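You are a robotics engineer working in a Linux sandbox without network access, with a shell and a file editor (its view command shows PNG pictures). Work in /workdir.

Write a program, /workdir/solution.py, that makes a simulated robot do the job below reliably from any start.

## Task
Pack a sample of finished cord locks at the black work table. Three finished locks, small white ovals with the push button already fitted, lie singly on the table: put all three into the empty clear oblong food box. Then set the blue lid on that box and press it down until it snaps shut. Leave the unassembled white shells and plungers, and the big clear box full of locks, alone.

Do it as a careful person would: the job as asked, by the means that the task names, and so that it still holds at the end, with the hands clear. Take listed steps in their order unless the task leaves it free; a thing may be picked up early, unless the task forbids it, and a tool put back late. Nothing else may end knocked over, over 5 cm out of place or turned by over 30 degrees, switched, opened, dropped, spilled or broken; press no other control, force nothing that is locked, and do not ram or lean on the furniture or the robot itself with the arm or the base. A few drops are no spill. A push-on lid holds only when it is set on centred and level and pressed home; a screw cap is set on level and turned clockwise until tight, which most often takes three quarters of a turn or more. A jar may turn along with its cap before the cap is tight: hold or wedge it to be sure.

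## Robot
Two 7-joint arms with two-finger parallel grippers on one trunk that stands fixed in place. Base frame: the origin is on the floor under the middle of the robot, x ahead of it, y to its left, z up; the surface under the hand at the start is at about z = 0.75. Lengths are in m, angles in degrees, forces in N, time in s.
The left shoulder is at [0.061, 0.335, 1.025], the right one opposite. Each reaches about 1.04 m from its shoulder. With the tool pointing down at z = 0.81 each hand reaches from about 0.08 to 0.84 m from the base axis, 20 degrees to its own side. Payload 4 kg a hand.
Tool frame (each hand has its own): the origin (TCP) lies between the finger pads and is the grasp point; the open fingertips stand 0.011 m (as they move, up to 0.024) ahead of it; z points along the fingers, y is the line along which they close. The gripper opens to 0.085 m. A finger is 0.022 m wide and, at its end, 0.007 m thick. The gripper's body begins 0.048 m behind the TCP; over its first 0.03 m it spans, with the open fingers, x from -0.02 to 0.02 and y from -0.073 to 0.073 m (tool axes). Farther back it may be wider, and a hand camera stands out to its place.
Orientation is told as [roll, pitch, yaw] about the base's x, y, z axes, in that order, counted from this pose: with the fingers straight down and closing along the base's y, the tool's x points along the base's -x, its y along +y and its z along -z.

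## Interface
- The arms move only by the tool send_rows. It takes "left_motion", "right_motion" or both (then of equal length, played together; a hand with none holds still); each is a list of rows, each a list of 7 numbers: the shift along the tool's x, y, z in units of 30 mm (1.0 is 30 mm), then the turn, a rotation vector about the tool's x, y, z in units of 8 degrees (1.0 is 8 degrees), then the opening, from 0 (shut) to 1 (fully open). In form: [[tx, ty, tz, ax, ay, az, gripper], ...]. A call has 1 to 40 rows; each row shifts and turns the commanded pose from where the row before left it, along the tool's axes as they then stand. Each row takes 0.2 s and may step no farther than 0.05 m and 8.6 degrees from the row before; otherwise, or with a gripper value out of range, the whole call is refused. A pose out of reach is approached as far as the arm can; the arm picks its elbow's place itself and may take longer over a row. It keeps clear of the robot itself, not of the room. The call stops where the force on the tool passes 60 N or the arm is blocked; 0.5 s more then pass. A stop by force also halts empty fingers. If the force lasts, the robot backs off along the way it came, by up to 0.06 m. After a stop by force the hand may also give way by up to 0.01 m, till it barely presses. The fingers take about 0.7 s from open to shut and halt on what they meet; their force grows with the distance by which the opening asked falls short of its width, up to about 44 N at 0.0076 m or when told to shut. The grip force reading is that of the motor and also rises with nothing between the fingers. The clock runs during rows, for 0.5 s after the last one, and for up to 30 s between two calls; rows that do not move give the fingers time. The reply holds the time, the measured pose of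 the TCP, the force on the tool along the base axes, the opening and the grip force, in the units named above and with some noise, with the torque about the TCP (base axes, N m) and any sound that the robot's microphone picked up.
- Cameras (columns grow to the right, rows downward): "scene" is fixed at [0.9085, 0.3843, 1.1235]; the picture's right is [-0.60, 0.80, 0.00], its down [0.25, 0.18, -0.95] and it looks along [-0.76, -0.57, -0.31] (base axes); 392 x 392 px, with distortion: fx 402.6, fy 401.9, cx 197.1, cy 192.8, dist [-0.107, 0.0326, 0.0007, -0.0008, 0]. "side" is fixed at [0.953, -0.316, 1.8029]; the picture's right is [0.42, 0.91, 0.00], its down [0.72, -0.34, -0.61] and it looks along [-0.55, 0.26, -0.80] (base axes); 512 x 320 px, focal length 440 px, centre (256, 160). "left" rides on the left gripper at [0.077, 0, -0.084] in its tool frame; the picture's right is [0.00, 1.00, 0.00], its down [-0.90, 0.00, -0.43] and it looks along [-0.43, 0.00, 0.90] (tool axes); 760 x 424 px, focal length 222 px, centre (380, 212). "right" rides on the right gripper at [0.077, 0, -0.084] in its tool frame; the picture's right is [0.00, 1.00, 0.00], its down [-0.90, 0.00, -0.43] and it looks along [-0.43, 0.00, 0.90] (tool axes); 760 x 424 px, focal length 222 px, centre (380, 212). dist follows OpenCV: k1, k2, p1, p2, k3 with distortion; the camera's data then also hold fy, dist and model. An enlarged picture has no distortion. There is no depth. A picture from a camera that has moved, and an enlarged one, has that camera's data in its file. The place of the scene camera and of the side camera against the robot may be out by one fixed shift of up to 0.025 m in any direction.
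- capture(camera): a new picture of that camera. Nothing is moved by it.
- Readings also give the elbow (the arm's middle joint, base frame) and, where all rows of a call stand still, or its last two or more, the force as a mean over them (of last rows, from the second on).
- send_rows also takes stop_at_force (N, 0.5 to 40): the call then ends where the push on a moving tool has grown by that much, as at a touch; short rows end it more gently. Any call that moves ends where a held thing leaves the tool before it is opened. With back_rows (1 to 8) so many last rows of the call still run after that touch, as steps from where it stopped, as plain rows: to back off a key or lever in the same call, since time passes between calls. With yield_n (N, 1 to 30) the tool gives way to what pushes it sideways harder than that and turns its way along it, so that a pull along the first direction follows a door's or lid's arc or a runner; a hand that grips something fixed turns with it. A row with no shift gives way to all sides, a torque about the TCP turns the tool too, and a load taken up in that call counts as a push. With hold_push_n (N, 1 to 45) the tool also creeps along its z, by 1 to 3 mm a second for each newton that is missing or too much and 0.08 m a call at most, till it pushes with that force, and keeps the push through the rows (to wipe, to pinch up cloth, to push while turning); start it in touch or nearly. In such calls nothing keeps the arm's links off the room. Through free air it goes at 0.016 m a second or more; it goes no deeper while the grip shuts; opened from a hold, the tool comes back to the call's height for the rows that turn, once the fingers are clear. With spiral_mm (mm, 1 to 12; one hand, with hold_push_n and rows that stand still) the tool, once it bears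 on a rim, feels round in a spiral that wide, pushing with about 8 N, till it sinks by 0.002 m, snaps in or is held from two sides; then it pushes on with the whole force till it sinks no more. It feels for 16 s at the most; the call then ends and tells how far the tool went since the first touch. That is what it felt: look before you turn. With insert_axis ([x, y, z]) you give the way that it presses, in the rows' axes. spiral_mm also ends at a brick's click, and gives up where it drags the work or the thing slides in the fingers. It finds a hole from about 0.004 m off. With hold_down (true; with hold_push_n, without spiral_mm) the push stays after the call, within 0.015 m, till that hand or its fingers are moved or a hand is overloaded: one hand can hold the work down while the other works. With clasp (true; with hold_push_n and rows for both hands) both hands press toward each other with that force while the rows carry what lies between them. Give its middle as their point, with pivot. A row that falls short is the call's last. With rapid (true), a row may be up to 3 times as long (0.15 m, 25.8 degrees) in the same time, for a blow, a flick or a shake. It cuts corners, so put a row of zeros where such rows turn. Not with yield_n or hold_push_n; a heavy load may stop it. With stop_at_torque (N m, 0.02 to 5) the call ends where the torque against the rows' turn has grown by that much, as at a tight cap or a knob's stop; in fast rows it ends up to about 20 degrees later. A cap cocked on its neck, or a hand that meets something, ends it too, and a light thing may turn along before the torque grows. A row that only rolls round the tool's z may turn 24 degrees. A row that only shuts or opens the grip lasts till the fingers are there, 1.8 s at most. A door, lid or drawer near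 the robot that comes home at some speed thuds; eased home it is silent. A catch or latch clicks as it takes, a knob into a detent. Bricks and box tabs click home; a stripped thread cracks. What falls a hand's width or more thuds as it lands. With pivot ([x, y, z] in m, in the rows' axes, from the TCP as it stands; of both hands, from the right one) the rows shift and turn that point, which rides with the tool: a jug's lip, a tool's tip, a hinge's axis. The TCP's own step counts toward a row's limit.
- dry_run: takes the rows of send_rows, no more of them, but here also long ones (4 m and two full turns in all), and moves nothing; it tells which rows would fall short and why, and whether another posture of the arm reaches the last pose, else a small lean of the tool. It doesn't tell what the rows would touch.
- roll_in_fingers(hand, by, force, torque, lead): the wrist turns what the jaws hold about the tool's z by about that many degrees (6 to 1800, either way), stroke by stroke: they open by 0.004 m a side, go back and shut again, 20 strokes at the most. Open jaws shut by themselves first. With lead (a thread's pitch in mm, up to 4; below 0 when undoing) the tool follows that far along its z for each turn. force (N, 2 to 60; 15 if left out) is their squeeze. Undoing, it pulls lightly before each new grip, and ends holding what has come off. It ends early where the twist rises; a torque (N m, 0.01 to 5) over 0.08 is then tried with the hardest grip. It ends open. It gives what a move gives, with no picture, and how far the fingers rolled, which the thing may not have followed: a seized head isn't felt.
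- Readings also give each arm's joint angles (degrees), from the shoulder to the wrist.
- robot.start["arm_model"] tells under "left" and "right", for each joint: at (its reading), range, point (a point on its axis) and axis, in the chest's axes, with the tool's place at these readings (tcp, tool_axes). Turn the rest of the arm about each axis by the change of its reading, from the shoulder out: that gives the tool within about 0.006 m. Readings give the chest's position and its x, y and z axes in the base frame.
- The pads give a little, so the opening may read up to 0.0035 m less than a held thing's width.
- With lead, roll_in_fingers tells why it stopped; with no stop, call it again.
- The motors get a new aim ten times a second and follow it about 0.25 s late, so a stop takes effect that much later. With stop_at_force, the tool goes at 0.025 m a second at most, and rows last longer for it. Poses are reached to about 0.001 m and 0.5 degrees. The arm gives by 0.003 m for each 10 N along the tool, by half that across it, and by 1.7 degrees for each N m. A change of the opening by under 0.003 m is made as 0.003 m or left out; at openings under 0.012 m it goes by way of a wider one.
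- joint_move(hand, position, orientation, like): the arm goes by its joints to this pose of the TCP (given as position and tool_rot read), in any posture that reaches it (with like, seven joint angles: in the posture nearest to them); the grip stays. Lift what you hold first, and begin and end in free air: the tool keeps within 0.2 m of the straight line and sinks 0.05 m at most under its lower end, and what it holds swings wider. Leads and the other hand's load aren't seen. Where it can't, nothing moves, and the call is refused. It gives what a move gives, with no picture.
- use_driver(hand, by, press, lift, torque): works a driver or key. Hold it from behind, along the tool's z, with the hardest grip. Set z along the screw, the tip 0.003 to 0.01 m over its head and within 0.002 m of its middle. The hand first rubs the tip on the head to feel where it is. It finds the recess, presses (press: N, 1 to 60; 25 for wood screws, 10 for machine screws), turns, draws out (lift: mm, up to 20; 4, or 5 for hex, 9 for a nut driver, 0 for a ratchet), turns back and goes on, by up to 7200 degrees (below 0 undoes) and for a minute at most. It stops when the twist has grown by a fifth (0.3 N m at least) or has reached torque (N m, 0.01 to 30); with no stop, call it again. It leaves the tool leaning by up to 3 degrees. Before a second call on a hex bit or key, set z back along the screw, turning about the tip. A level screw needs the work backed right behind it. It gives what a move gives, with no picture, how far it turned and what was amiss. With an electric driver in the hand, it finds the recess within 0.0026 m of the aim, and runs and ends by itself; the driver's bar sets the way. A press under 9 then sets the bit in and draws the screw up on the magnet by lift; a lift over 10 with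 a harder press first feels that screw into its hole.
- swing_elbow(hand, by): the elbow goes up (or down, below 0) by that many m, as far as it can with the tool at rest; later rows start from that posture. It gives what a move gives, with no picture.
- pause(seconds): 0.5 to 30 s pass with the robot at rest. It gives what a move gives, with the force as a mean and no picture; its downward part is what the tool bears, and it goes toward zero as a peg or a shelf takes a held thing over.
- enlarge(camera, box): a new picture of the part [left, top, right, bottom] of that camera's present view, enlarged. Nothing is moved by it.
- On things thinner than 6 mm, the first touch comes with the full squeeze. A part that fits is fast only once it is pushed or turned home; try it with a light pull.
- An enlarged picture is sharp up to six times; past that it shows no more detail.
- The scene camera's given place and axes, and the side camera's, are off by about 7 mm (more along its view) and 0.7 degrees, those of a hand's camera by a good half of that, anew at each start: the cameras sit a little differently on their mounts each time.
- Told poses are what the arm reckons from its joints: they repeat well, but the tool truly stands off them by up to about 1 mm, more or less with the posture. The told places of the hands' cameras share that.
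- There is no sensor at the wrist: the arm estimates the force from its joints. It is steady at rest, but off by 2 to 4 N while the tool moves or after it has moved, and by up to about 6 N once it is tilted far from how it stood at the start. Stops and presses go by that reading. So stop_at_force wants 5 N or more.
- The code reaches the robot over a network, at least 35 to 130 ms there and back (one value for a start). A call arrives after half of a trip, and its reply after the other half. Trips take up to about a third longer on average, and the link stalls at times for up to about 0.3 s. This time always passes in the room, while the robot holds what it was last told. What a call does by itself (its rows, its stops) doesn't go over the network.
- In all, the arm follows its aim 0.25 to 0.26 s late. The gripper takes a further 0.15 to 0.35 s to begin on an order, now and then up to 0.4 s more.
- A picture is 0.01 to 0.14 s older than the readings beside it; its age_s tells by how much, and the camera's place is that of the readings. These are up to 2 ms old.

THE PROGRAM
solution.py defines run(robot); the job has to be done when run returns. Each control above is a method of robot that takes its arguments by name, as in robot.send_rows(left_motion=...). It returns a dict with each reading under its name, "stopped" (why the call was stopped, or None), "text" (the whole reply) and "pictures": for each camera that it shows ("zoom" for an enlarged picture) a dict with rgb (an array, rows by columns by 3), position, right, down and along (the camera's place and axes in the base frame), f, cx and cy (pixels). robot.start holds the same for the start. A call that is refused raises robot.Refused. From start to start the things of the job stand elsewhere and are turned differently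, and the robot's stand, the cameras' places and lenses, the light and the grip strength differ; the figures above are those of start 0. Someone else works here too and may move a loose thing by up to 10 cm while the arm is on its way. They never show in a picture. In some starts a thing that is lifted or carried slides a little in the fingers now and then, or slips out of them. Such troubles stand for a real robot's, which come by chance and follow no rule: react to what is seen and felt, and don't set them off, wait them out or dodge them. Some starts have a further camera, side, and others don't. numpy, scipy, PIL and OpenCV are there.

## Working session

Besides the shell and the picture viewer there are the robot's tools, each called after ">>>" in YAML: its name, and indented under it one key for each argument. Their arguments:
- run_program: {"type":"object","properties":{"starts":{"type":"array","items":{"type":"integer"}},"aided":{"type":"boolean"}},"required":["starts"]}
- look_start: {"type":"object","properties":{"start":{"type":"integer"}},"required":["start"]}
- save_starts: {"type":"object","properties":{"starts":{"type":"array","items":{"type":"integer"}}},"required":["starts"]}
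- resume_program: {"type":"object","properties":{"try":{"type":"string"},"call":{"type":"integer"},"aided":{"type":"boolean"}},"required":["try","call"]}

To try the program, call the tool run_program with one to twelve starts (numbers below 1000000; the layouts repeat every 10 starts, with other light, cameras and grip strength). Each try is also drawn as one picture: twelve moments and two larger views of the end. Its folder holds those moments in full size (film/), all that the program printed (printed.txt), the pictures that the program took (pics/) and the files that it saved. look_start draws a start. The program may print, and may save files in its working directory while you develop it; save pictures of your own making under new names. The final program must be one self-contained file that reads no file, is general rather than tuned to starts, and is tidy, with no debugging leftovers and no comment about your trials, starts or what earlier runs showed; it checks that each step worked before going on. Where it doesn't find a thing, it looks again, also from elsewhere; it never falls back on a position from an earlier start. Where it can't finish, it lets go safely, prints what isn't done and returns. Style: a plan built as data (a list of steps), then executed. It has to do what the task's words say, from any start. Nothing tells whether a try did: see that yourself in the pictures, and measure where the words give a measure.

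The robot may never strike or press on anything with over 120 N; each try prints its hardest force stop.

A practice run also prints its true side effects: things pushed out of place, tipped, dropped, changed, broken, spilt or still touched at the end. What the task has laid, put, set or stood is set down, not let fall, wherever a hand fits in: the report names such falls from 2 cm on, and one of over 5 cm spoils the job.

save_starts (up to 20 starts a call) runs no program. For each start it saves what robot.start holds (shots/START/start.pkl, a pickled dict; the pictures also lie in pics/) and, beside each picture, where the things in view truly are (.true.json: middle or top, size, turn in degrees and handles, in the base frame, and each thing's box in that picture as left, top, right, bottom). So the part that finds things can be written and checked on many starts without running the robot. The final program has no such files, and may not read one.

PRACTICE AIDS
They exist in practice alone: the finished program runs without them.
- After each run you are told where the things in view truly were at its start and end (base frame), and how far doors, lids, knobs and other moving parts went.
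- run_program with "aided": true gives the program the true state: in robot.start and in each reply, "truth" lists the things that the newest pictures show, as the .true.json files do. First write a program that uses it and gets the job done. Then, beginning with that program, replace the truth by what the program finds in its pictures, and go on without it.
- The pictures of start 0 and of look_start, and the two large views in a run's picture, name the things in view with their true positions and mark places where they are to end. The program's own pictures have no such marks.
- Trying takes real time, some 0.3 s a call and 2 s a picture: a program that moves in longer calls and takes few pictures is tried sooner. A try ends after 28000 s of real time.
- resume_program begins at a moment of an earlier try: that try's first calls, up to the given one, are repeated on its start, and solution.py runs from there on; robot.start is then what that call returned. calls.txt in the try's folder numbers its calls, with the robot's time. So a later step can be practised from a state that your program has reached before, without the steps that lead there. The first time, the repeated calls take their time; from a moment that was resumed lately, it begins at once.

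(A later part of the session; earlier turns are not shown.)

```bash
cd /workdir; cat dev/sol.py | sed -n 521,1100p
```

```text
    def feel_to(self, goal, step=0.002):
        """Go slowly, and slower at the end, till the goal or a touch; returns the way left."""
        way = goal.place - self.pose.place
        last = Pose(goal.place - way * min(1, 0.014 / (np.linalg.norm(way) + 1e-9)), goal.axes)
        self.follow(self.line(self.pose, last, 0.005) + self.line(last, goal, step), stop_at_force=TOUCH)
        return np.linalg.norm(goal.place - self.pose.place)

    def rise_to(self, height):
        if self.pose.place[2] < height - 0.005:
            self.move(self.pose.at_height(height), step=0.025)

    def grip(self, opening):
        self.held_width, self.opening = None, opening
        self.follow([], rest=3)

    def aim(self, target, yaw, height, aside=0.0, roll=0.0):
        """Put the camera over the target, with the fingers out of the way."""
        camera = pointing_down(target, yaw).moved(0.025, aside, -height).turned(x=roll)
        self.move(camera.moved(*-self.eye.place))

    def look(self, target=None, radius=None):
        """A new picture; with a target, enlarged to show that much of its surroundings."""
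        if target is not None:
            ring = [target + turn(z=angle) @ [radius, 0, 0] for angle in range(0, 360, 30)]
            pixels = self.plain.pixels(ring, self.pose @ self.eye @ self.mount)
            corners = np.clip([pixels.min(0), pixels.max(0)], 0, self.plain.size).astype(int)
            if np.all(corners[1] - corners[0] > 30):
                reply = self.robot.enlarge(camera=self.name, box=corners.ravel().tolist())
                return View(reply["pictures"]["zoom"], self.mount, self.width)
        return View(self.robot.capture(camera=self.name)["pictures"][self.name], self.mount, self.width)


# ---------------------------------------------------------------- the job

def lid_grasp(side):
    """The tool's pose in the lid's frame when it pinches the ridge opposite the given side."""
    return pointing_down([0, -side * LID_RIDGE, LID_RECESS + FINGERTIP], 180)


def hook_pose(side, along, across, depth, roll, pitch):
    """The lid's pose in the box's frame at a stage of HOOK."""
    corner = MM * np.array([81 + along, side * (45 + across), -depth])
    return Pose(corner, turn(-side * roll, pitch)).moved(-0.0815, -side * 0.0455)


class Job:
    def __init__(self, robot):
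        self.hands = [Hand(robot, "right", -1), Hand(robot, "left", 1)]
        self.hand = None            # the one at work; the other is parked
        self.box = None
        self.box_home = None        # where it stood at first
        self.box_lost = False
        self.lid = None
        self.missed_side = None     # of the lid, if the last pinch failed
        self.last_lock = None       # where a lock was when it got away
        self.packed = []            # places of the locks in the box's frame
        self.leads = []             # where further locks may lie
        self.dismissed = []         # leads that turned out to be something else
        self.taken_from = None      # the tool's pose when it took what it holds

    @property
    def table(self):
        return self.box.place[2] - BOX_HEIGHT if self.box else ROUGH_TABLE

    @property
    def travel_height(self):
        return self.table + BOX_HEIGHT + FINGERTIP + 0.035

    # ------------------------------------------------------------ hands

    def park(self, hand):
        hand.rise_to(self.travel_height)
        hand.move(pointing_down([0.33, 0.42 * hand.side, self.table + 0.3], 45 * hand.side))

    def use(self, hand):
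        if hand is not self.hand:
            self.park(self.hands[hand is self.hands[0]])
            self.hand = hand
        hand.rise_to(self.travel_height)
        return hand

    def hand_for(self, *places):
        """A hand that reaches all these places well, with its camera calibrated."""
        def effort(hand):
            stretch = max(hand.stretch(place) for place in places)
            return stretch - 0.13 * (hand is self.hand and stretch < REACH - 0.1)

        hand = self.use(min(self.hands, key=effort))
        if not hand.calibrated:
            self.calibrate(hand)
        return hand

    def let_go(self):
        """Put back whatever is still held, and get the hand up."""
        hand = self.hand
        try:
            if hand and hand.held_width:
                hand.rise_to(self.travel_height)
                hand.move(self.taken_from.at_height(hand.pose.place[2]), step=0.025)
                hand.feel_to(self.taken_from.at_height(self.table + FINGERTIP - 0.002))
            if hand:
                hand.grip(min(hand.width + 0.012, FULL_OPENING))
                hand.rise_to(self.travel_height)
        except Setback as setback:
            print(f"While letting go: {setback}.")

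    def clear(self):
        for hand in self.hands:
            try:
                self.park(hand)
            except Setback as setback:
                print(f"The {hand.name} hand is not parked: {setback}.")

    # ------------------------------------------------------------ looking

    def scout(self, last_seen=None):
        """Views from one place after another, first from over where a thing was last seen."""
        hands = sorted(self.hands, key=lambda hand: hand is not self.hand)
        spots = [(hand, x, hand.side * y, yaw) for hand in hands for x, y, yaw in LOOKOUTS]
        if last_seen is not None:
            hand = next((h for h in hands if h.stretch(last_seen) < REACH - 0.1), hands[1])
            spots = [(hand, *last_seen[:2], yaw) for yaw in (30, 120, 210)] + spots
        for hand, x, y, yaw in spots:
            self.use(hand).opening = FULL_OPENING
            hand.aim([x, y, self.table], hand.side * yaw, 0.34)
            yield hand.look(), np.array([x + 0.1, y, self.table])

    def find_box(self):
        for view, middle in self.scout(self.box.place if self.box else None):
            box = spot_box(view, middle + BOX_HEIGHT * UP, (0.3, 0.4), 2 if self.hand.calibrated else 12)
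            if box:
                self.box, self.box_lost = box.at_height(self.table + BOX_HEIGHT), False
                self.box_home = self.box_home or self.box
                return
        raise Setback("the box is nowhere to be seen")

    def expect_box(self, seen):
        self.box_lost = not seen
        expect(seen, "the box is not where it was")

    def calibrate(self, hand):
        """Look at the box with the hand turned and leant in various ways."""
        traces, hand.opening = [], FULL_OPENING
        for yaw, height, roll in SURVEY:
            if len(traces) < 4:
                hand.aim(self.box.place, hand.side * yaw, height, roll=roll)
                view = hand.look(self.box.place, 0.11)
                seen = spot_box(view, self.box.place, 0.03, 12)
                traces += [trace(BOX, view, seen.facing(self.box.yaw), 1.5)] if seen else []
        self.expect_box(len(traces) == 4)
        mount, box, agreement = fit_mount(traces, self.box)
        self.expect_box(agreement > 0.6)
        hand.mount, hand.calibrated, self.box = mount, True, box

    def watch_box(self, approach, aside=0.0):
        """Make an approach that depends on the box's pose, till the box is seen to be there.

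        If it has gone, the hand steps up, and that far aside, for a wider view.
        """
        hand = self.hand
        for _ in range(4):
            approach()
            view = hand.look(self.box.place, 0.1)
            box, agreement = fit_box(view, self.box, 0.3)
            if agreement < 0.7:
                hand.move(hand.pose.moved(y=aside, z=-0.07))
                box = spot_box(hand.look(), self.box.place, 0.15, 0.3)
            self.expect_box(box)
            before, self.box = self.box, box.facing(self.box.yaw)
            if agreement >= 0.7 and self.box.near(before, 0.008, 5):
                return view
        raise Setback("the box does not show clearly")

    # ------------------------------------------------------------ the locks

    def look_into_box(self, yaw):
        hand = self.use(self.hand)
        if not hand.calibrated:
            self.calibrate(hand)
        view = self.watch_box(lambda: hand.aim(self.box.place, yaw, 0.2))
        floor = self.box.moved(z=LOCK_MIDDLE - BOX_DEPTH).place
        locks = spot_locks(view, floor, 0.07, 0.6 * MM, 0.7, 1.0)
        self.packed = [self.box.local(lock.place) for lock in locks if BOX.gap(self.box, lock.place) < -0.012]

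    def box_holds(self, number):
        """Whether that many locks show in the box; glare may hide one from one side."""
        first = self.hand.easy_yaw(self.hand.yaw, 110)
        for yaw in (first, self.hand.easy_yaw(first + 90, 110)):
            try:
                self.look_into_box(yaw)
            except Setback:
                self.find_box()
                self.look_into_box(yaw)
            if len(self.packed) >= number:
                return True
        return False

    def follow_leads(self):
        """Look closely at each lead till one is a finished lock; returns it and that view."""
        while self.leads:
            self.leads.sort(key=lambda lead: lead[1] * self.hand.side < 0)
            lead = self.leads.pop(0)
            hand = self.hand_for(lead, self.box.place)
            hand.aim(lead, hand.side * 25, 0.21)
            view = hand.look(lead, 0.06)
            locks = spot_locks(view, lead, 0.025, 0.5 * MM, 0.75, 1.1)
            if locks:
                return locks[0], view
            self.dismissed.append(lead)
        return None

    def find_lock(self):
        found = self.follow_leads()
        if found:
            return found
        for view, middle in self.scout(self.last_lock):
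            locks = spot_locks(view, middle + LOCK_MIDDLE * UP, (0.35, 0.45), 1.5 * MM, 0.75, 1.3)
            self.leads = [place for place, _ in locks
                          if BOX.gap(self.box, place) > -0.008
                          and min(hand.stretch(place) for hand in self.hands) < REACH
                          and all(apart(place, other) > 0.012 for other in self.dismissed)]
            del self.leads[LOCKS - len(self.packed):]
            found = self.follow_leads()
            if found:
                return found
        self.dismissed = []
        raise Setback("no further finished lock is to be seen")

    def lock_grasp(self, lock, view):
        """A grasp with bare table under the fingers, and where to come down clear of the box."""
        def lightness(points):
            return sample(view.rgb, view.pixels(points)[None]).max(-1)

        def grid(xs, ys, z):
            return np.array([[x, s * y, z] for x in xs for y in ys for s in (1, -1)])

        def cost(choice):
            twist, shift = choice
            entry = grasp(twist).moved(x=shift)
            clutter = np.mean(lightness(entry.carry(tips)) > 1.6 * bare_table)
            overlap = max(0.0, 0.003 - BOX.gap(self.box, entry.carry(knuckles)).min())
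            return overlap / 0.002 + 10 * clutter + abs(shift) / 0.03 + abs(twist) / 90

        def grasp(twist):
            place = [*lock.place[:2], self.table + FINGERTIP + 0.0004]
            return pointing_down(place, self.hand.easy_yaw(lock.yaw + twist))

        tips = grid(np.linspace(-0.012, 0.012, 7), (0.018, 0.022, 0.026), 0.02)
        knuckles = grid((-0.015, 0.015), np.linspace(0, 0.058, 5), 0)
        bare_table = np.percentile(lightness([lock.turned(z=a).carry([0.022, 0, 0]) for a in range(0, 360, 10)]), 30)
        twist, shift = min(product((0, 20, -20, 90), np.arange(-6, 7) * 0.004), key=cost)
        return grasp(twist).moved(x=np.clip(shift, -0.003, 0.003)), grasp(twist).moved(x=shift)

    def pick_lock(self):
        lock, view = self.find_lock()
        hand, self.last_lock = self.hand, lock.place
        grasp, entry = self.lock_grasp(lock, view)
        hand.opening = 0.037
        hand.reach(entry.at_height(self.travel_height))
        short = hand.feel_to(entry)
        expect(short < 0.03, "something is in the way of the fingers")
        if short > 0.002:
            hand.move(hand.pose.moved(z=-0.002))
        if apart(entry.place, grasp.place) > MM:
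            hand.feel_to(grasp.at_height(hand.pose.place[2]))
        hand.grip(0.012)
        expect(0.016 < hand.width < 0.028, "the fingers missed the lock")
        hand.held_width, self.taken_from = 0.015, hand.pose
        hand.move(entry.at_height(self.travel_height), step=0.02)

    def place_lock(self):
        hand = self.hand
        slot = max(SLOTS, key=lambda s: min((apart(s, other) for other in self.packed), default=1))

        def goal():
            """Leaning toward the box's middle keeps the knuckles off the rim."""
            spot = self.box.moved(*slot, -BOX_DEPTH - 0.001).turned(y=-6 * np.sign(slot[0]))
            return spot @ pointing_down(FINGERTIP * UP, hand.easy_yaw(self.box.yaw + 90, 90) - self.box.yaw)

        try:
            self.watch_box(lambda: hand.reach(goal().at_height(self.travel_height)))
        finally:
            self.last_lock = hand.pose.place
        hand.reach(goal().at_height(self.travel_height - 0.02))
        expect(hand.feel_to(goal()) < 0.018, "the lock met something on its way into the box")
        hand.grip(hand.width + 0.008)
        hand.rise_to(self.travel_height)
        self.last_lock = None

    def pack_lock(self):
        self.pick_lock()
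        self.place_lock()

    # ------------------------------------------------------------ the lid

    def measure_lid(self, rough):
        """The lid's full pose from two close views, or None if it is not about there."""
        hand = self.hand_for(rough.place, self.box.place)
        hand.opening = FULL_OPENING
        views, blobs = [], []
        for aside in (0.06, -0.06):
            hand.aim(rough.place, hand.easy_yaw(rough.yaw, 100), 0.23, aside)
            views.append(hand.look(rough.place, 0.125))
            blobs.append(spot_lid(views[-1], rough.place, 0.2))
            if not blobs[-1]:
                return None
        middle = crossing([view.camera.place for view in views], [blob.place for blob in blobs])
        for roll, pitch in ((0, 0), (25, 0), (-25, 0), (0, 20), (0, -20)):
            guess = Pose(middle, blobs[0].axes).turned(roll, pitch).moved(z=-0.009)
            lid, agreement = fit(LID, views, guess, (20, 20, 20, 25, 25, 15), (20, 12, 6, 3, 1.5))
            if agreement > 0.7:
                return lid
        return None

    def find_lid(self):
        lid = self.lid and self.measure_lid(self.lid)
        views = self.scout(self.lid.place if self.lid else None)
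        while not lid:
            view, middle = next(views, (None, None))
            expect(view, "the lid is nowhere to be seen")
            rough = spot_lid(view, middle + 0.017 * UP, (0.35, 0.45))
            lid = rough and self.measure_lid(rough)
        self.lid = lid.facing(self.lid.yaw) if self.lid else lid
        if self.lid_on_table() and self.lid.axes[2, 0] < -0.02:     # the tab props its end up
            self.lid = self.lid.turned(z=180)

    def lid_on_table(self):
        return self.lid.place[2] < self.table + 0.009

    def lid_on_seat(self):
        return abs(self.box.local(self.lid.place)[2] + LID_SEAT) < 0.003 and self.lid.tilt < 1.5

    def lid_is_seated(self):
        self.find_lid()
        return self.lid_on_seat()

    def seat(self):
        """The box's frame, turned so that its x is where the held lid's tab is to go."""
        hand = self.hand
        return self.box.facing(hand.easy_yaw(self.box.yaw, np.clip(hand.side * hand.yaw, 70, 210)) + 180)

    def lid_side(self):
        """The side of the lid that is to lie away from the fingers."""
        def merit(side):
            points = (self.lid @ lid_grasp(side)).carry(GRIPPER)
            off_box = np.maximum(BOX.gap(self.box, points), self.box.local(points)[:, 2])
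            room = min(off_box.min(), points[:, 2].min() - self.table)
            uphill = -side * self.lid.axes[2, 1] > 0.1
            homeward = side * self.box.facing(self.lid.yaw).local(self.box_home.place)[1] < 0
            return min(room, -0.005), side != self.missed_side, min(room, 0.002), uphill, homeward

        return max((1, -1), key=merit)

    def see_lid(self, side, guess, slack):
        """The lid's pose, from a hand that is at its ridge."""
        ridge = Pose(np.array([0, -side * LID_RIDGE, LID_RECESS]))
        lid, agreement = fit(LID, [self.hand.look()], guess, slack, (14, 7, 3, 1.5), ridge)
        expect(agreement > 0.6, "the lid is not where it was")
        return lid

    def pinch_lid(self, side):
        """The ridge is low, so the fingers go right down; a lid that may rock is pressed less."""
        hand, self.missed_side = self.hand, side
        above = (self.lid @ lid_grasp(side)).moved(z=-0.04)
        hand.opening = 0.026
        hand.reach(above.at_height(max(self.travel_height, above.place[2])))
        expect(hand.feel_to(above.moved(z=0.028)) < 0.004, "something is in the way of the fingers")
        self.lid = self.see_lid(side, self.lid, (3, 3, 2, 2, 2, 2))
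        for depth in (0.004, 0.005) if self.lid_on_table() else (0.002, 0.003, 0.004):
            short = hand.feel_to((self.lid @ lid_grasp(side)).moved(z=depth))
            expect(short < depth + 0.003, "the fingers did not get astride the lid's ridge")
            hand.grip(0.0)
            if 0.008 < hand.width < 0.015:
                hand.held_width, self.taken_from, self.missed_side = 0.006, hand.pose, None
                return
            hand.grip(0.026)
        raise Setback("the fingers missed the lid's ridge")

    def bring_lid(self, goal, held, step=0.03):
        """Move the lid, whose pose in the tool's frame is `held`."""
        self.hand.reach(goal @ held.inverse(), step=step, about=held.place)

    def lift_lid(self, side):
        """Take it up level, and out from under the box's rim if it lies that close."""
        place = np.array([*self.lid.place[:2], max(self.box.place[2] + HOVER, self.lid.place[2] + 0.02)])
        outline = self.lid.carry(LID.rings[0])
        gaps = BOX.gap(self.box, outline)
        if self.lid.place[2] < self.table + 0.045 and gaps.min() < 0.012:
            away = BOX.outward(self.box, place)
            place += 0.022 * away / (np.linalg.norm(away) + 1e-9)
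        self.bring_lid(Pose(place, turn(z=self.lid.yaw)), lid_grasp(side).inverse(), step=0.012)

    def hook_lid(self, side):
        """Bring the held lid over the box and hook it on; False if it was stopped by a touch."""
        hand, held = self.hand, lid_grasp(side).inverse()
        self.watch_box(lambda: self.bring_lid(self.seat().moved(-0.035, side * 0.015, HOVER), held),
                       aside=-side * 0.12)
        held = hand.pose.inverse() @ self.see_lid(side, hand.pose @ held, (10, 1, 1.5, 5, 8, 3))
        seat = self.seat()
        start = seat @ hook_pose(side, *HOOK[0][1:])
        self.bring_lid(start.moved(z=0.012), held)
        self.bring_lid(start, held)
        stages = np.vstack([np.linspace(a[1:], b[1:], b[0] + 1)[1:] for a, b in zip(HOOK, HOOK[1:])])
        poses = [seat @ hook_pose(side, *stage) @ held.inverse() for stage in stages]
        return hand.follow(poses, rest=0, stop_at_force=TOUCH)

    def set_lid(self):
        self.find_lid()
        hand, side = self.hand, self.lid_side()
        self.pinch_lid(side)
        try:
            self.lift_lid(side)
            if not self.hook_lid(side):
                hand.rise_to(self.travel_height + 0.01)
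                expect(self.hook_lid(side), "the lid caught on the rim")
            hand.grip(0.026)
        finally:
            if not hand.held_width:
                self.lid = hand.pose @ lid_grasp(side).inverse()
        hand.rise_to(self.travel_height + 0.02)

    def snapped(self):
        return any("snap" in sound for hand in self.hands for sound in hand.sounds)

    def press_lid(self):
        if not self.lid_on_seat():
            self.set_lid()
            expect(self.lid_is_seated(), "the lid is not on its seat")
        hand = self.hand
        hand.opening = 0.0
        for along, force in ((0, 30), (0.04, 40), (-0.04, 40)):
            top = pointing_down(self.lid.carry([along, 0, LID_RECESS + FINGERTIP]),
                                hand.easy_yaw(self.lid.yaw, 100))
            hand.reach(top.moved(z=-0.02))
            expect(0.002 < hand.feel_to(top.moved(z=0.008), 0.001) < 0.011, "the lid's top is not where it was")
            hand.follow([], rest=12, hold_push_n=force)
            hand.rise_to(self.travel_height + 0.03)
            if self.snapped():
                return

    def lid_is_shut(self):
        return self.lid_is_seated() and self.snapped()


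# ---------------------------------------------------------------- the plan

class Step(NamedTuple):
    what: str
    act: Callable
    worked: Callable
    tries: int


PLAN = [
    Step("find the food box", Job.find_box, partial(Job.box_holds, number=0), 3),
    *[Step(f"put lock {number} of {LOCKS} into the box", Job.pack_lock,
           partial(Job.box_holds, number=number), 7) for number in range(1, LOCKS + 1)],
    Step("set the lid on the box", Job.set_lid, Job.lid_is_seated, 14),
    Step("press the lid shut", Job.press_lid, Job.lid_is_shut, 5),
]


def attempt(robot, job, action):
    try:
        if job.box_lost:
            job.find_box()
        return action(job)
    except (Setback, robot.Refused) as setback:
        print(f"  Setback: {setback}.")
        job.let_go()
        return False


def run(robot):
    job = Job(robot)
    for done, step in enumerate(PLAN):
        print(f"Step: {step.what}.")
        for _ in range(step.tries):
            attempt(robot, job, step.act)
            if attempt(robot, job, step.worked):
                break
        else:
            print("Not done: " + "; ".join(left.what for left in PLAN[done:]) + ".")
            break
    else:
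        print("Done: the locks are in the box and its lid has snapped shut.")
    job.clear()
```

```bash
cd /workdir; cat runs/025_start24/trace.txt | cut -c1-220; ls runs/025_start24; cat dev/trace.py dev/drop.py dev/cfg.py
```

```text
Step: find the food box.
    t2.6 l n10 [0.3304, 0.4199, 1.0499] [0.1, 0.0, 44.8] F [0.6, -1.9, -0.7] w 0.0851   
    t4.1 r n5 [0.3989, -0.138, 1.0057] [-0.2, 0.0, -20.0] F [0.5, 1.2, -0.1] w 0.0851   
     fit box 1 0.98
    t10.8 r n25 [0.3764, -0.0322, 0.9772] [-0.2, 0.1, 170.0] F [1.1, 0.9, -1.6] w 0.0851   
     fit box 1 1.00
    t14.6 r n15 [0.3874, -0.0869, 0.9331] [-21.8, 0.0, -99.9] F [0.7, 1.0, -2.3] w 0.0851   
     fit box 1 1.00
    t17.1 r n8 [0.4492, -0.0985, 0.9329] [21.5, 0.1, -100.3] F [-0.2, 1.2, -0.6] w 0.0851   
     fit box 1 1.00
    t20.7 r n14 [0.4764, -0.0587, 0.9766] [0.2, -0.1, -19.7] F [0.7, -0.5, -0.7] w 0.0851   
     fit box 1 1.00
   calib right [-1.8714 -1.2096 -3.1303] [ 0.287  -0.2151 -0.1149] box [ 0.4233 -0.042   0.8106] yaw 165.2 roll 0.0 pitch 0.0 [('lidded b', [0.423, -0.042, 0.78], 165.0, 0)]
    t27.0 r n27 [0.3743, -0.0247, 0.9264] [0.3, 0.1, 159.9] F [-0.2, 0.5, -0.8] w 0.0851   
     fit box 1 1.00
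   box [ 0.4232 -0.042   0.8106] yaw 165.3 roll 0.0 pitch 0.0 [('lidded b', [0.423, -0.042, 0.78], 165.0, 0)]
   packed [[0.039, 0.016, -0.053]] [('finished', [0.58, 0.08, 0.754], 90.0, 90), ('finished', [0.44, -0.18, 0.754], 90.0, 90), ('finished', [0.36, -0.16, 0.754], 90.0, 90)]
Step: set the lid on the box.
    t33.4 r n27 [0.3986, -0.1376, 1.0052] [0.1, -0.1, -20.3] F [0.2, 0.3, -1.6] w 0.0851   
    t36.2 r n10 [0.3316, -0.42, 1.0504] [0.1, -0.2, -44.5] F [2.3, 0.4, -0.6] w 0.0851   
    t41.3 l n22 [0.3721, -0.0509, 0.9757] [-0.1, 0.1, -169.8] F [-1.2, -1.1, -0.8] w 0.0851   
     fit box 1 1.00
    t45.2 l n15 [0.4453, 0.0149, 0.9328] [-21.7, 0.2, 99.9] F [-0.9, -2.3, -0.9] w 0.0851   
     fit box 1 1.00
    t47.9 l n8 [0.3823, 0.0046, 0.9312] [21.6, 0.1, 100.0] F [-1.7, 0.0, 0.1] w 0.0851   
     fit box 1 1.00
    t51.6 l n14 [0.4736, -0.0239, 0.9755] [0.2, 0.2, 20.1] F [-2.6, -1.1, -0.9] w 0.0851   
     fit box 1 1.00
   calib left [0.3701 2.1308 3.0737] [-0.2214  0.1769 -0.2494] box [ 0.4227 -0.0424  0.8117] yaw 165.4 roll -0.0 pitch 0.0 [('lidded b', [0.423, -0.042, 0.78], 165.0, 0)]
    t54.9 l n12 [0.4018, 0.2156, 0.9126] [-0.1, 0.1, 90.0] F [-1.5, -1.5, -0.3] w 0.0851   
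    t56.8 l n6 [0.5212, 0.2149, 0.911] [0.0, 0.1, 90.0] F [-1.8, -1.4, 0.0] w 0.0851   
     fit lid 2 1.00
   lid [0.4598 0.1697 0.756 ] yaw -89.9 roll -0.1 pitch -3.3 [('lidded b', [0.423, -0.042, 0.78], 165.0, 0), ('lid', [0.46, 0.171, 0.763], 90.0, 3)]
    t58.8 l n4 [0.5033, 0.1748, 0.872] [0.0, 3.0, 90.1] F [-0.9, -0.9, 0.2] w 0.0256   
    t63.3 l n20 [0.5031, 0.1727, 0.8059] [0.4, 3.2, 90.1] F [-1.0, -2.3, -0.7] w 0.0256 {'stop_at_force': 6.0}  
   felt 0.5 mm short t 63.3 [0.5031 0.1727 0.8059] [-1.0, -2.3, -0.7]
     fit lid 1 1.00
   see_lid -1 rel [ 0.0002 -0.0004 -0.012 ] yaw -0.0 roll 0.1 pitch -0.0 world [0.4595 0.1696 0.7563] yaw -89.9 roll -0.3 pitch -3.2 guess [0.4598 0.1697 0.756 ] yaw -89.9 roll -0.1 pitch -3.3 [('lid', [0.46, 0.171, 0.76
    t66.0 l n10 [0.5027, 0.1716, 0.7914] [0.4, 3.2, 90.1] F [-0.3, -1.9, 2.3] w 0.0256 {'stop_at_force': 6.0}  
   felt 1.4 mm short t 66.0 [0.5027 0.1716 0.7914] [-0.3, -1.9, 2.3]
    t67.5 l n3 [0.5025, 0.1712, 0.7922] [0.5, 3.2, 90.1] F [-0.7, -1.4, 3.4] w 0.0121   
   grip 0.000 -> 0.0121 24.5 [-0.7, -1.4, 3.4]
    t70.1 l n10 [0.5014, 0.17, 0.876] [-0.4, 0.2, 90.1] F [-1.4, -0.3, -1.4] w 0.0121   
    t73.1 l n12 [0.3957, -0.0065, 0.8775] [0.1, 0.1, 165.3] F [-0.4, -1.2, -0.1] w 0.0239   
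  DROPPED lid
    t74.7 l n3 [0.3958, -0.0064, 0.8775] [0.1, 0.1, 165.3] F [-0.3, -1.1, -0.1] w 0.0   
  Setback: it slipped out of the fingers.
    t76.4 l n3 [0.3958, -0.0064, 0.8775] [0.1, 0.1, 165.3] F [-0.3, -1.1, 0.0] w 0.0121   
   grip 0.012 -> 0.0121 0.0 [-0.3, -1.1, 0.0]
    t78.2 l n6 [0.319, -0.0933, 0.9852] [0.0, -0.1, 165.4] F [-0.5, -1.6, 0.2] w 0.0848   
    t80.0 l n6 [0.3491, 0.0242, 0.9843] [0.0, -0.1, 165.4] F [-1.6, -0.6, -1.3] w 0.0848   
     fit lid 2 0.99
   lid [ 0.3734 -0.0382  0.7561] yaw -20.8 roll 0.2 pitch -3.5 [('lidded b', [0.464, 0.045, 0.78], 174.0, 0), ('lid', [0.373, -0.037, 0.763], 159.0, 3)]
    t82.0 l n6 [0.3025, -0.0761, 0.9014] [-0.1, 0.0, 158.8] F [-1.6, -2.0, -0.9] w 0.0848   
    t83.8 l n6 [0.3454, 0.0368, 0.9017] [0.0, 0.1, 159.3] F [-1.3, -1.3, 0.1] w 0.0848   
     fit lid 2 0.98
   lid [ 0.3736 -0.038   0.7561] yaw -20.9 roll -0.1 pitch -3.4 [('lidded b', [0.464, 0.045, 0.78], 174.0, 0), ('lid', [0.373, -0.037, 0.763], 159.0, 3)]
    t85.5 l n5 [0.3541, -0.0763, 0.8709] [0.0, 3.3, 159.4] F [-1.2, -1.9, -0.5] w 0.0256   
    t90.1 l n20 [0.3549, -0.0767, 0.8062] [0.0, 3.3, 158.9] F [-1.3, -0.9, 0.7] w 0.0256 {'stop_at_force': 6.0}  
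   felt 0.7 mm short t 90.1 [ 0.3549 -0.0767  0.8062] [-1.3, -0.9, 0.7]
     fit lid 1 1.00
   see_lid 1 rel [ 0.0009  0.0001 -0.0121] yaw 0.3 roll 0.0 pitch 0.1 world [ 0.3738 -0.038   0.7563] yaw -20.8 roll 0.0 pitch -3.2 guess [ 0.3736 -0.038   0.7561] yaw -20.9 roll -0.1 pitch -3.4 [('lid', [0.373, -0.037, 
    t92.7 l n10 [0.3561, -0.0777, 0.7917] [0.0, 3.4, 159.4] F [-1.9, -1.2, 2.6] w 0.0256 {'stop_at_force': 6.0}  
   felt 1.7 mm short t 92.7 [ 0.3561 -0.0777  0.7917] [-1.9, -1.2, 2.6]
    t94.5 l n3 [0.3571, -0.0775, 0.7923] [-0.1, 3.5, 159.4] F [-1.5, -0.4, 3.4] w 0.0121   
   grip 0.000 -> 0.0121 24.8 [-1.5, -0.4, 3.4]
    t96.3 l n10 [0.3582, -0.077, 0.8605] [0.2, 0.4, 159.0] F [-1.2, -0.9, -1.4] w 0.0  stopped in row 7 (left hand): the held thing left the tool; the comman 
  DROPPED lid
    t97.5 l n3 [0.3582, -0.0771, 0.8604] [0.2, 0.4, 158.9] F [-1.3, -0.8, -1.3] w 0.0   
  Setback: it slipped out of the fingers.
    t99.1 l n3 [0.3582, -0.0771, 0.8604] [0.2, 0.4, 158.9] F [-1.3, -0.9, -1.4] w 0.0121   
   grip 0.012 -> 0.0121 0.2 [-1.3, -0.9, -1.4]
    t100.2 l n3 [0.358, -0.0768, 0.8713] [0.2, 0.4, 158.9] F [-0.9, -1.6, -0.9] w 0.0121   
    t101.8 l n5 [0.3025, -0.0745, 0.968] [0.1, 0.3, 159.1] F [-1.0, -1.8, -0.1] w 0.0851   
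    t103.7 l n6 [0.3471, 0.0375, 0.9675] [-0.1, -0.2, 159.0] F [-1.6, -1.5, -0.6] w 0.0851   
     fit lid 2 1.00
   lid [ 0.3685 -0.0654  0.7564] yaw -17.2 roll -0.8 pitch -3.5 [('lidded b', [0.464, 0.045, 0.78], 174.0, 0), ('lid', [0.368, -0.065, 0.763], 163.0, 3)]
    t105.8 l n7 [0.2995, -0.1077, 0.9016] [0.0, -0.3, 162.5] F [-0.6, -0.5, 0.2] w 0.0851   
    t107.6 l n6 [0.3359, 0.0087, 0.9015] [0.0, 0.2, 163.0] F [-1.4, -1.2, -0.7] w 0.0851   
     fit lid 2 1.00
   lid [ 0.3685 -0.0654  0.7564] yaw -17.2 roll 0.0 pitch -3.5 [('lidded b', [0.464, 0.045, 0.78], 174.0, 0), ('lid', [0.368, -0.065, 0.763], 163.0, 3)]
    t109.3 l n5 [0.3508, -0.1059, 0.8714] [0.2, 3.5, 162.5] F [-1.4, -1.2, 0.2] w 0.0256   
    t113.9 l n20 [0.3533, -0.1056, 0.8066] [0.2, 3.4, 163.0] F [-1.6, -1.1, 0.5] w 0.0256 {'stop_at_force': 6.0}  
   felt 0.5 mm short t 113.9 [ 0.3533 -0.1056  0.8066] [-1.6, -1.1, 0.5]
     fit lid 1 1.00
   see_lid 1 rel [-0.0001  0.0004 -0.0122] yaw -0.1 roll 0.1 pitch 0.1 world [ 0.3687 -0.0654  0.7563] yaw -17.1 roll -0.1 pitch -3.3 guess [ 0.3685 -0.0654  0.7564] yaw -17.2 roll 0.0 pitch -3.5 [('lid', [0.368, -0.065,
    t116.6 l n10 [0.3547, -0.1056, 0.7918] [-0.2, 3.2, 163.0] F [-1.1, -1.8, 1.6] w 0.0256 {'stop_at_force': 6.0}  
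   felt 1.5 mm short t 116.6 [ 0.3547 -0.1056  0.7918] [-1.1, -1.8, 1.6]
    t118.2 l n3 [0.3546, -0.106, 0.7922] [-0.3, 3.2, 163.0] F [-0.9, -1.3, 2.7] w 0.0121   
   grip 0.000 -> 0.0121 24.2 [-0.9, -1.3, 2.7]
    t120.8 l n10 [0.3502, -0.1267, 0.8767] [0.1, 0.1, 162.9] F [-1.7, -1.1, -0.6] w 0.0239   
  DROPPED lid
    t122.5 l n3 [0.3502, -0.1267, 0.8767] [0.1, 0.1, 162.9] F [-1.7, -1.0, -0.5] w 0.0   
  Setback: it slipped out of the fingers.
    t124.1 l n3 [0.3502, -0.1267, 0.8767] [0.1, 0.1, 162.9] F [-1.9, -0.9, -0.7] w 0.0121   
   grip 0.012 -> 0.0121 0.2 [-1.9, -0.9, -0.7]
    t125.9 l n6 [0.2949, -0.1283, 0.9836] [-0.1, 0.0, 163.0] F [-1.1, -0.2, 0.5] w 0.0848   
    t127.7 l n6 [0.33, -0.0129, 0.9838] [0.0, 0.1, 163.0] F [-0.4, -1.1, -0.4] w 0.0851   
     fit lid 2 1.00
   lid [ 0.3512 -0.1338  0.7561] yaw -19.8 roll -0.8 pitch -3.4 [('lidded b', [0.464, 0.045, 0.78], 174.0, 0), ('lid', [0.351, -0.133, 0.763], 160.0, 3)]
    t129.8 l n7 [0.2808, -0.1724, 0.9009] [0.1, 0.0, 160.2] F [-0.3, -1.2, -1.0] w 0.0848   
    t131.7 l n6 [0.3217, -0.0595, 0.902] [0.2, 0.1, 160.3] F [-1.0, -1.0, -0.2] w 0.0851   
     fit lid 2 1.00
   lid [ 0.3513 -0.1335  0.7561] yaw -19.7 roll -0.2 pitch -3.4 [('lidded b', [0.464, 0.045, 0.78], 174.0, 0), ('lid', [0.351, -0.133, 0.763], 160.0, 3)]
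    t133.3 l n5 [0.3321, -0.1718, 0.8703] [-0.1, 3.1, 160.2] F [-1.6, -1.2, -0.7] w 0.0259   
    t137.9 l n20 [0.3349, -0.1728, 0.806] [0.3, 3.4, 160.2] F [-1.2, -0.8, 0.0] w 0.0259 {'stop_at_force': 6.0}  
   felt 0.9 mm short t 137.9 [ 0.3349 -0.1728  0.806 ] [-1.2, -0.8, 0.0]
     fit lid 1 1.00
   see_lid 1 rel [-0.0008  0.0002 -0.0116] yaw 0.1 roll 0.2 pitch 0.1 world [ 0.3514 -0.1333  0.7562] yaw -19.7 roll -0.1 pitch -3.3 guess [ 0.3513 -0.1335  0.7561] yaw -19.7 roll -0.2 pitch -3.4 [('lid', [0.351, -0.133,
    t140.6 l n10 [0.3349, -0.1736, 0.7916] [0.3, 3.5, 160.2] F [-1.8, -1.2, 2.5] w 0.0259 {'stop_at_force': 6.0}  
   felt 1.5 mm short t 140.6 [ 0.3349 -0.1736  0.7916] [-1.8, -1.2, 2.5]
    t142.1 l n3 [0.3347, -0.1735, 0.7922] [0.2, 3.6, 160.2] F [-1.9, -0.4, 3.9] w 0.0121   
   grip 0.000 -> 0.0121 24.8 [-1.9, -0.4, 3.9]
    t144.7 l n10 [0.3317, -0.1949, 0.8758] [-0.3, 0.0, 160.3] F [-0.4, -1.0, -1.2] w 0.0121   
    t146.7 l n7 [0.3812, -0.0599, 0.877] [0.0, -0.3, 165.7] F [-1.1, -1.6, -0.6] w 0.0121   
     fit box 1 0.03
    t148.5 l n6 [0.4113, 0.0563, 0.9466] [0.3, -0.2, 165.6] F [-1.4, -0.9, -1.1] w 0.0121   
     fit box 1 1.00
    t150.6 l n5 [0.4263, 0.0202, 0.8775] [-0.2, 0.3, 173.6] F [-0.9, -2.2, -1.5] w 0.0121   
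     fit box 1 1.00
   box [0.4639 0.0442 0.8117] yaw 173.7 roll 0.0 pitch -0.0 [('lidded b', [0.464, 0.045, 0.78], 174.0, 0)]
     fit lid 1 1.00
   see_lid 1 rel [-0.0001  0.0003  0.0009] yaw -0.0 roll 1.0 pitch 0.1 world [0.4312 0.0631 0.8406] yaw -6.4 roll 1.2 pitch -0.2 guess [0.4313 0.0628 0.8397] yaw -6.4 roll 0.2 pitch -0.3 [('lid', [0.431, 0.063, 0.849], 1
    t152.2 l n4 [0.4691, 0.014, 0.886] [9.1, -3.5, 173.5] F [-2.2, -1.2, 0.5] w 0.0121   
    t153.3 l n3 [0.4679, 0.0117, 0.8745] [9.1, -3.5, 173.5] F [-0.4, -1.0, 0.5] w 0.0121   
    t161.9 l n40 [0.4513, -0.0025, 0.8446] [0.9, 0.4, 173.8] F [-0.7, -2.0, -0.2] w 0.0121 {'stop_at_force': 6.0}  
    t163.4 l n3 [0.4513, -0.0025, 0.8446] [0.9, 0.4, 173.8] F [-0.5, -2.0, 0.1] w 0.0259   
   grip 0.026 -> 0.0259 0.1 [-0.5, -2.0, 0.1]
    t164.8 l n4 [0.4515, -0.0032, 0.8908] [0.9, 0.4, 173.8] F [-0.8, -0.9, -0.6] w 0.0259   
    t166.4 l n5 [0.3976, -0.0143, 0.9518] [0.0, 0.0, 173.9] F [-0.6, -1.2, -1.1] w 0.0851   
    t168.0 l n5 [0.4097, 0.1048, 0.9509] [0.0, 0.0, 174.0] F [-0.2, -2.3, -0.4] w 0.0851   
     fit lid 2 1.00
   lid [0.456  0.0391 0.8036] yaw -6.2 roll -0.4 pitch -0.0 [('lidded b', [0.456, 0.039, 0.78], 174.0, 0), ('lid', [0.456, 0.04, 0.811], 174.0, 0)]
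Step: press the lid shut.
    t169.7 l n5 [0.4566, 0.039, 0.8617] [-0.1, -0.3, 173.5] F [0.2, 0.3, -0.2] w 0.0   
    t173.7 l n19 [0.4558, 0.0391, 0.8391] [0.1, 0.3, 173.6] F [0.1, 0.2, 1.3] w 0.0 {'stop_at_force': 6.0} stopped in row 17 (left hand): the force on the tool changed by as muc 
   felt 5.5 mm short t 173.7 [0.4558 0.0391 0.8391] [0.1, 0.2, 1.3]
    t176.6 l n12 [0.4567, 0.0382, 0.8373] [0.3, 0.5, 173.5] F [-5.8, 4.7, 29.4] w 0.0 {'hold_push_n': 30}  ['heard: snap']
    t178.2 l n5 [0.4562, 0.0394, 0.8852] [0.2, 0.3, 173.9] F [-1.3, -0.4, -2.3] w 0.0   
    t179.8 l n5 [0.3977, -0.0155, 0.9487] [0.2, -0.2, 173.5] F [-0.8, -0.3, 1.0] w 0.0848   
    t181.6 l n6 [0.4086, 0.1044, 0.9495] [-0.1, 0.1, 173.9] F [-0.8, -1.5, -0.5] w 0.0848   
     fit lid 2 1.00
   lid [0.457  0.0379 0.802 ] yaw -6.2 roll -0.4 pitch 0.1 [('lidded b', [0.457, 0.039, 0.78], 174.0, 0), ('lid', [0.457, 0.039, 0.809], 174.0, 0)]
Done: the locks are in the box and its lid has snapped shut.
    t182.9 r n3 [0.3303, -0.4205, 1.0496] [0.1, -0.1, -45.0] F [0.6, 0.6, -0.8] w 0.0851   
    t187.5 l n20 [0.3293, 0.4192, 1.0518] [0.1, -0.3, 45.1] F [0.5, -1.2, -0.4] w 0.0848   
calls.txt
film
film.png
pics
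printed.txt
solution.py
trace.txt
views.pkl


# ======== dev tracing (not part of the final program)
import time as _t, pickle as _pk
np.set_printoptions(precision=4, suppress=True, linewidth=200)
_log = open('trace.txt', 'w'); _print = print
def print(*a):
    _print(*a, file=_log, flush=True)
    if not str(a[0]).startswith('   ') and not str(a[0]).startswith('Step'): _print(*a)
_TR = {'truth': None, 'views': []}
def _fmt(p):
    if p is None: return 'None'
    v = turn_vector(turn(z=-p.yaw) @ p.axes)
    return '%s yaw %.1f roll %.1f pitch %.1f' % (p.place, p.yaw, v[0], v[1])
def _true(*names):
    return [(o['name'][:8], o['centre'], o.get('yaw'), o.get('tilt')) for o in (_TR['truth'] or []) if o['name'] in names]
class _Robot:
    def __init__(s, r): s._r = r; s.start = r.start; s.Refused = r.Refused
    def send_rows(s, **k):
        r = s._r.send_rows(**k); h = 'left' if 'left_motion' in k else 'right'
        opt = {a: b for a, b in k.items() if not a.endswith('_motion')}
        heard = [l for l in r['text'].splitlines() if l.startswith('heard')]
        if _VERBOSE or r['stopped'] or heard:
            print('    t%.1f %s n%d' % (r['time_s'], h[0], len(k[h + '_motion'])), r[h + '_position'], r[h + '_tool_rot'], 'F', r[h + '_wrist_force'], 'w', r[h + '_gripper_width'], opt or '', (r['stopped'] or '')[:70], heard or '')
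        return r
    def capture(s, **k): r = s._r.capture(**k); _TR['truth'] = r.get('truth'); return r
    def enlarge(s, **k): r = s._r.enlarge(**k); _TR['truth'] = r.get('truth'); return r
_VERBOSE = True
def _wrap(owner, name, after):
    f = getattr(owner, name)
    def g(*a, **k):
        r = f(*a, **k); after(r, *a, **k); return r
    setattr(owner, name, g)
_wrap(Job, 'calibrate', lambda r, j, h: print('   calib', h.name, h.mount.place * 1000, turn_vector(h.mount.axes), 'box', _fmt(j.box), _true('lidded box')))
_wrap(Job, 'watch_box', lambda r, j, a, **k: print('   box', _fmt(j.box), _true('lidded box')))
_wrap(Job, 'look_into_box', lambda r, j, y: print('   packed', np.round(j.packed, 3).tolist(), _true('finished cord lock')))
_wrap(Job, 'lock_grasp', lambda r, j, l, v: print('   lock', _fmt(l), 'grasp yaw %.0f' % yaw_of(r[0].axes @ DOWN), 'entry', r[1].place - l.place, _true('finished cord lock')))
_wrap(Job, 'find_lid', lambda r, j: print('   lid', _fmt(j.lid), _true('lid', 'lidded box')))
_wrap(Job, 'see_lid', lambda r, j, s, g, k: print('   see_lid', s, 'rel', _fmt(lid_grasp(s) @ j.hand.pose.inverse() @ r), 'world', _fmt(r), 'guess', _fmt(g), _true('lid')))
_wrap(Hand, 'feel_to', lambda r, h, g, *a: print('   felt %.1f mm short' % (r * 1000), 't', h.reading['time_s'], h.pose.place, h.reading[h.name + '_wrist_force']))
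_wrap(Hand, 'grip', lambda r, h, o: print('   grip %.3f ->' % o, h.width, h.reading[h.name + '_grip_force'], h.reading[h.name + '_wrist_force']))
def _keep(r, h, *a, **k):
    _TR['views'].append(dict(rgb=r.rgb.astype(np.uint8), told=tuple(r.told), camera=tuple(r.camera), f=r.f, centre=r.centre, gap=r.finger_gap, tool=tuple(h.pose), hand=h.name, t=h.reading['time_s'], truth=_TR['truth']))
_wrap(Hand, 'look', _keep)
_run = run
def run(robot):
    try: _run(_Robot(robot))
    finally: _pk.dump(_TR['views'], open('views.pkl', 'wb'))
_fit = fit
def fit(shape, views, *a, **k):
    r = _fit(shape, views, *a, **k); print('     fit', 'box' if shape is BOX else 'lid', len(views), '%.2f' % r[1]); return r

# ======== dev: let go of held things on purpose, to practise the recovery
_D = {'rng': None, 'left': {'lid': _LID_DROPS, 'lock': _LOCK_DROPS}, 'way': None, 'job': None}
_send = _Robot.send_rows
def _drop_send(s, **k):
    job = _D['job']; h = job.hand
    if _D['rng'] is None: _D['rng'] = np.random.default_rng(int(s.start['pictures']['scene']['rgb'].astype(int).sum()) + _SEED)
    key = h and h.name + '_motion'
    kind = h and key in k and {0.006: 'lid', 0.015: 'lock'}.get(h.held_width)
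    if not kind:
        _D['way'] = None
    elif _D['left'][kind] > 0:
        rows = np.array(k[key]); way = np.cumsum(np.linalg.norm(rows[:, :3], axis=1) * 0.03)
        if _D['way'] is None:
            far = apart(h.pose.place if kind == 'lock' else job.lid.place, job.box.place)
            _D['way'] = _D['rng'].uniform(0.03 if far < 0.04 else 0.08, 0.07 + far + (0.07 if far < 0.04 else 0.02))
        if way[-1] > _D['way']:
            at = int(np.argmax(way > _D['way'])); rows = rows[:at + 3]; shut = rows[0, 6]
            rows[at:, 6] = (h.width + 0.012) / 0.085; _D['left'][kind] -= 1; _D['way'] = None
            _send(s, **{key: rows.tolist()}); print('  DROPPED', kind)
            return _send(s, **{key: [[0] * 6 + [shut]] * 3})
        _D['way'] -= way[-1]
    return _send(s, **k)
_Robot.send_rows = _drop_send
_wrap(Job, '__init__', lambda r, j, robot: _D.update(job=j))
if _LOCK_DROPS == 0: PLAN[1:4] = []
if _LID_DROPS == 0: PLAN[4:] = []
_LID_DROPS, _LOCK_DROPS, _SEED = 3, 0, 1
```

```bash
cd /workdir; cat runs/025_start24/printed.txt; ls runs/025_start24/film runs/025_start24/pics; cat runs/025_start24/calls.txt | sed -n 25,50p | cut -c1-200
```

```text
  DROPPED lid
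  Setback: it slipped out of the fingers.
  DROPPED lid
  Setback: it slipped out of the fingers.
  DROPPED lid
  Setback: it slipped out of the fingers.
Done: the locks are in the box and its lid has snapped shut.
runs/025_start24/film:
00_0s.png
01_17s.png
02_33s.png
03_55s.png
04_70s.png
05_82s.png
06_96s.png
07_108s.png
08_121s.png
09_147s.png
10_174s.png
11_188s.png

runs/025_start24/pics:
000_left.json
000_left.png
000_right.json
000_right.png
000_scene.json
000_scene.png
000_side.json
000_side.png
003_right.json
003_right.png
006_zoom.json
006_zoom.png
008_zoom.json
008_zoom.png
011_zoom.json
011_zoom.png
013_zoom.json
013_zoom.png
016_zoom.json
016_zoom.png
019_right.json
019_right.png
023_zoom.json
023_zoom.png
025_zoom.json
025_zoom.png
028_zoom.json
028_zoom.png
030_zoom.json
030_zoom.png
033_zoom.json
033_zoom.png
035_zoom.json
035_zoom.png
039_left.json
039_left.png
049_zoom.json
049_zoom.png
051_zoom.json
051_zoom.png
054_zoom.json
054_zoom.png
056_zoom.json
056_zoom.png
060_left.json
060_left.png
070_zoom.json
070_zoom.png
072_zoom.json
072_zoom.png
074_zoom.json
074_zoom.png
077_zoom.json
077_zoom.png
081_left.json
081_left.png
089_zoom.json
089_zoom.png
092_zoom.json
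092_zoom.png
094_zoom.json
094_zoom.png
096_zoom.json
096_zoom.png
100_left.json
100_left.png
106_zoom.json
106_zoom.png
108_left.json
108_left.png
110_zoom.json
110_zoom.png
111_left.json
111_left.png
119_zoom.json
119_zoom.png
121_zoom.json
121_zoom.png
128_zoom.json
128_zoom.png
130_zoom.json
130_zoom.png
25 54.9 s send_rows
26 55.0 s enlarge
27 56.8 s send_rows
28 56.8 s enlarge
29 58.8 s send_rows
30 63.3 s send_rows
31 63.4 s capture
32 66.0 s send_rows
33 67.5 s send_rows
34 70.1 s send_rows
35 73.1 s send_rows
36 74.7 s send_rows
37 76.4 s send_rows
38 78.2 s send_rows
39 78.3 s enlarge
40 80.0 s send_rows
41 80.1 s enlarge
42 82.0 s send_rows
43 82.0 s enlarge
44 83.8 s send_rows
45 83.9 s enlarge
46 85.5 s send_rows
47 90.1 s send_rows
48 90.1 s capture
49 92.7 s send_rows
50 94.5 s send_rows
```

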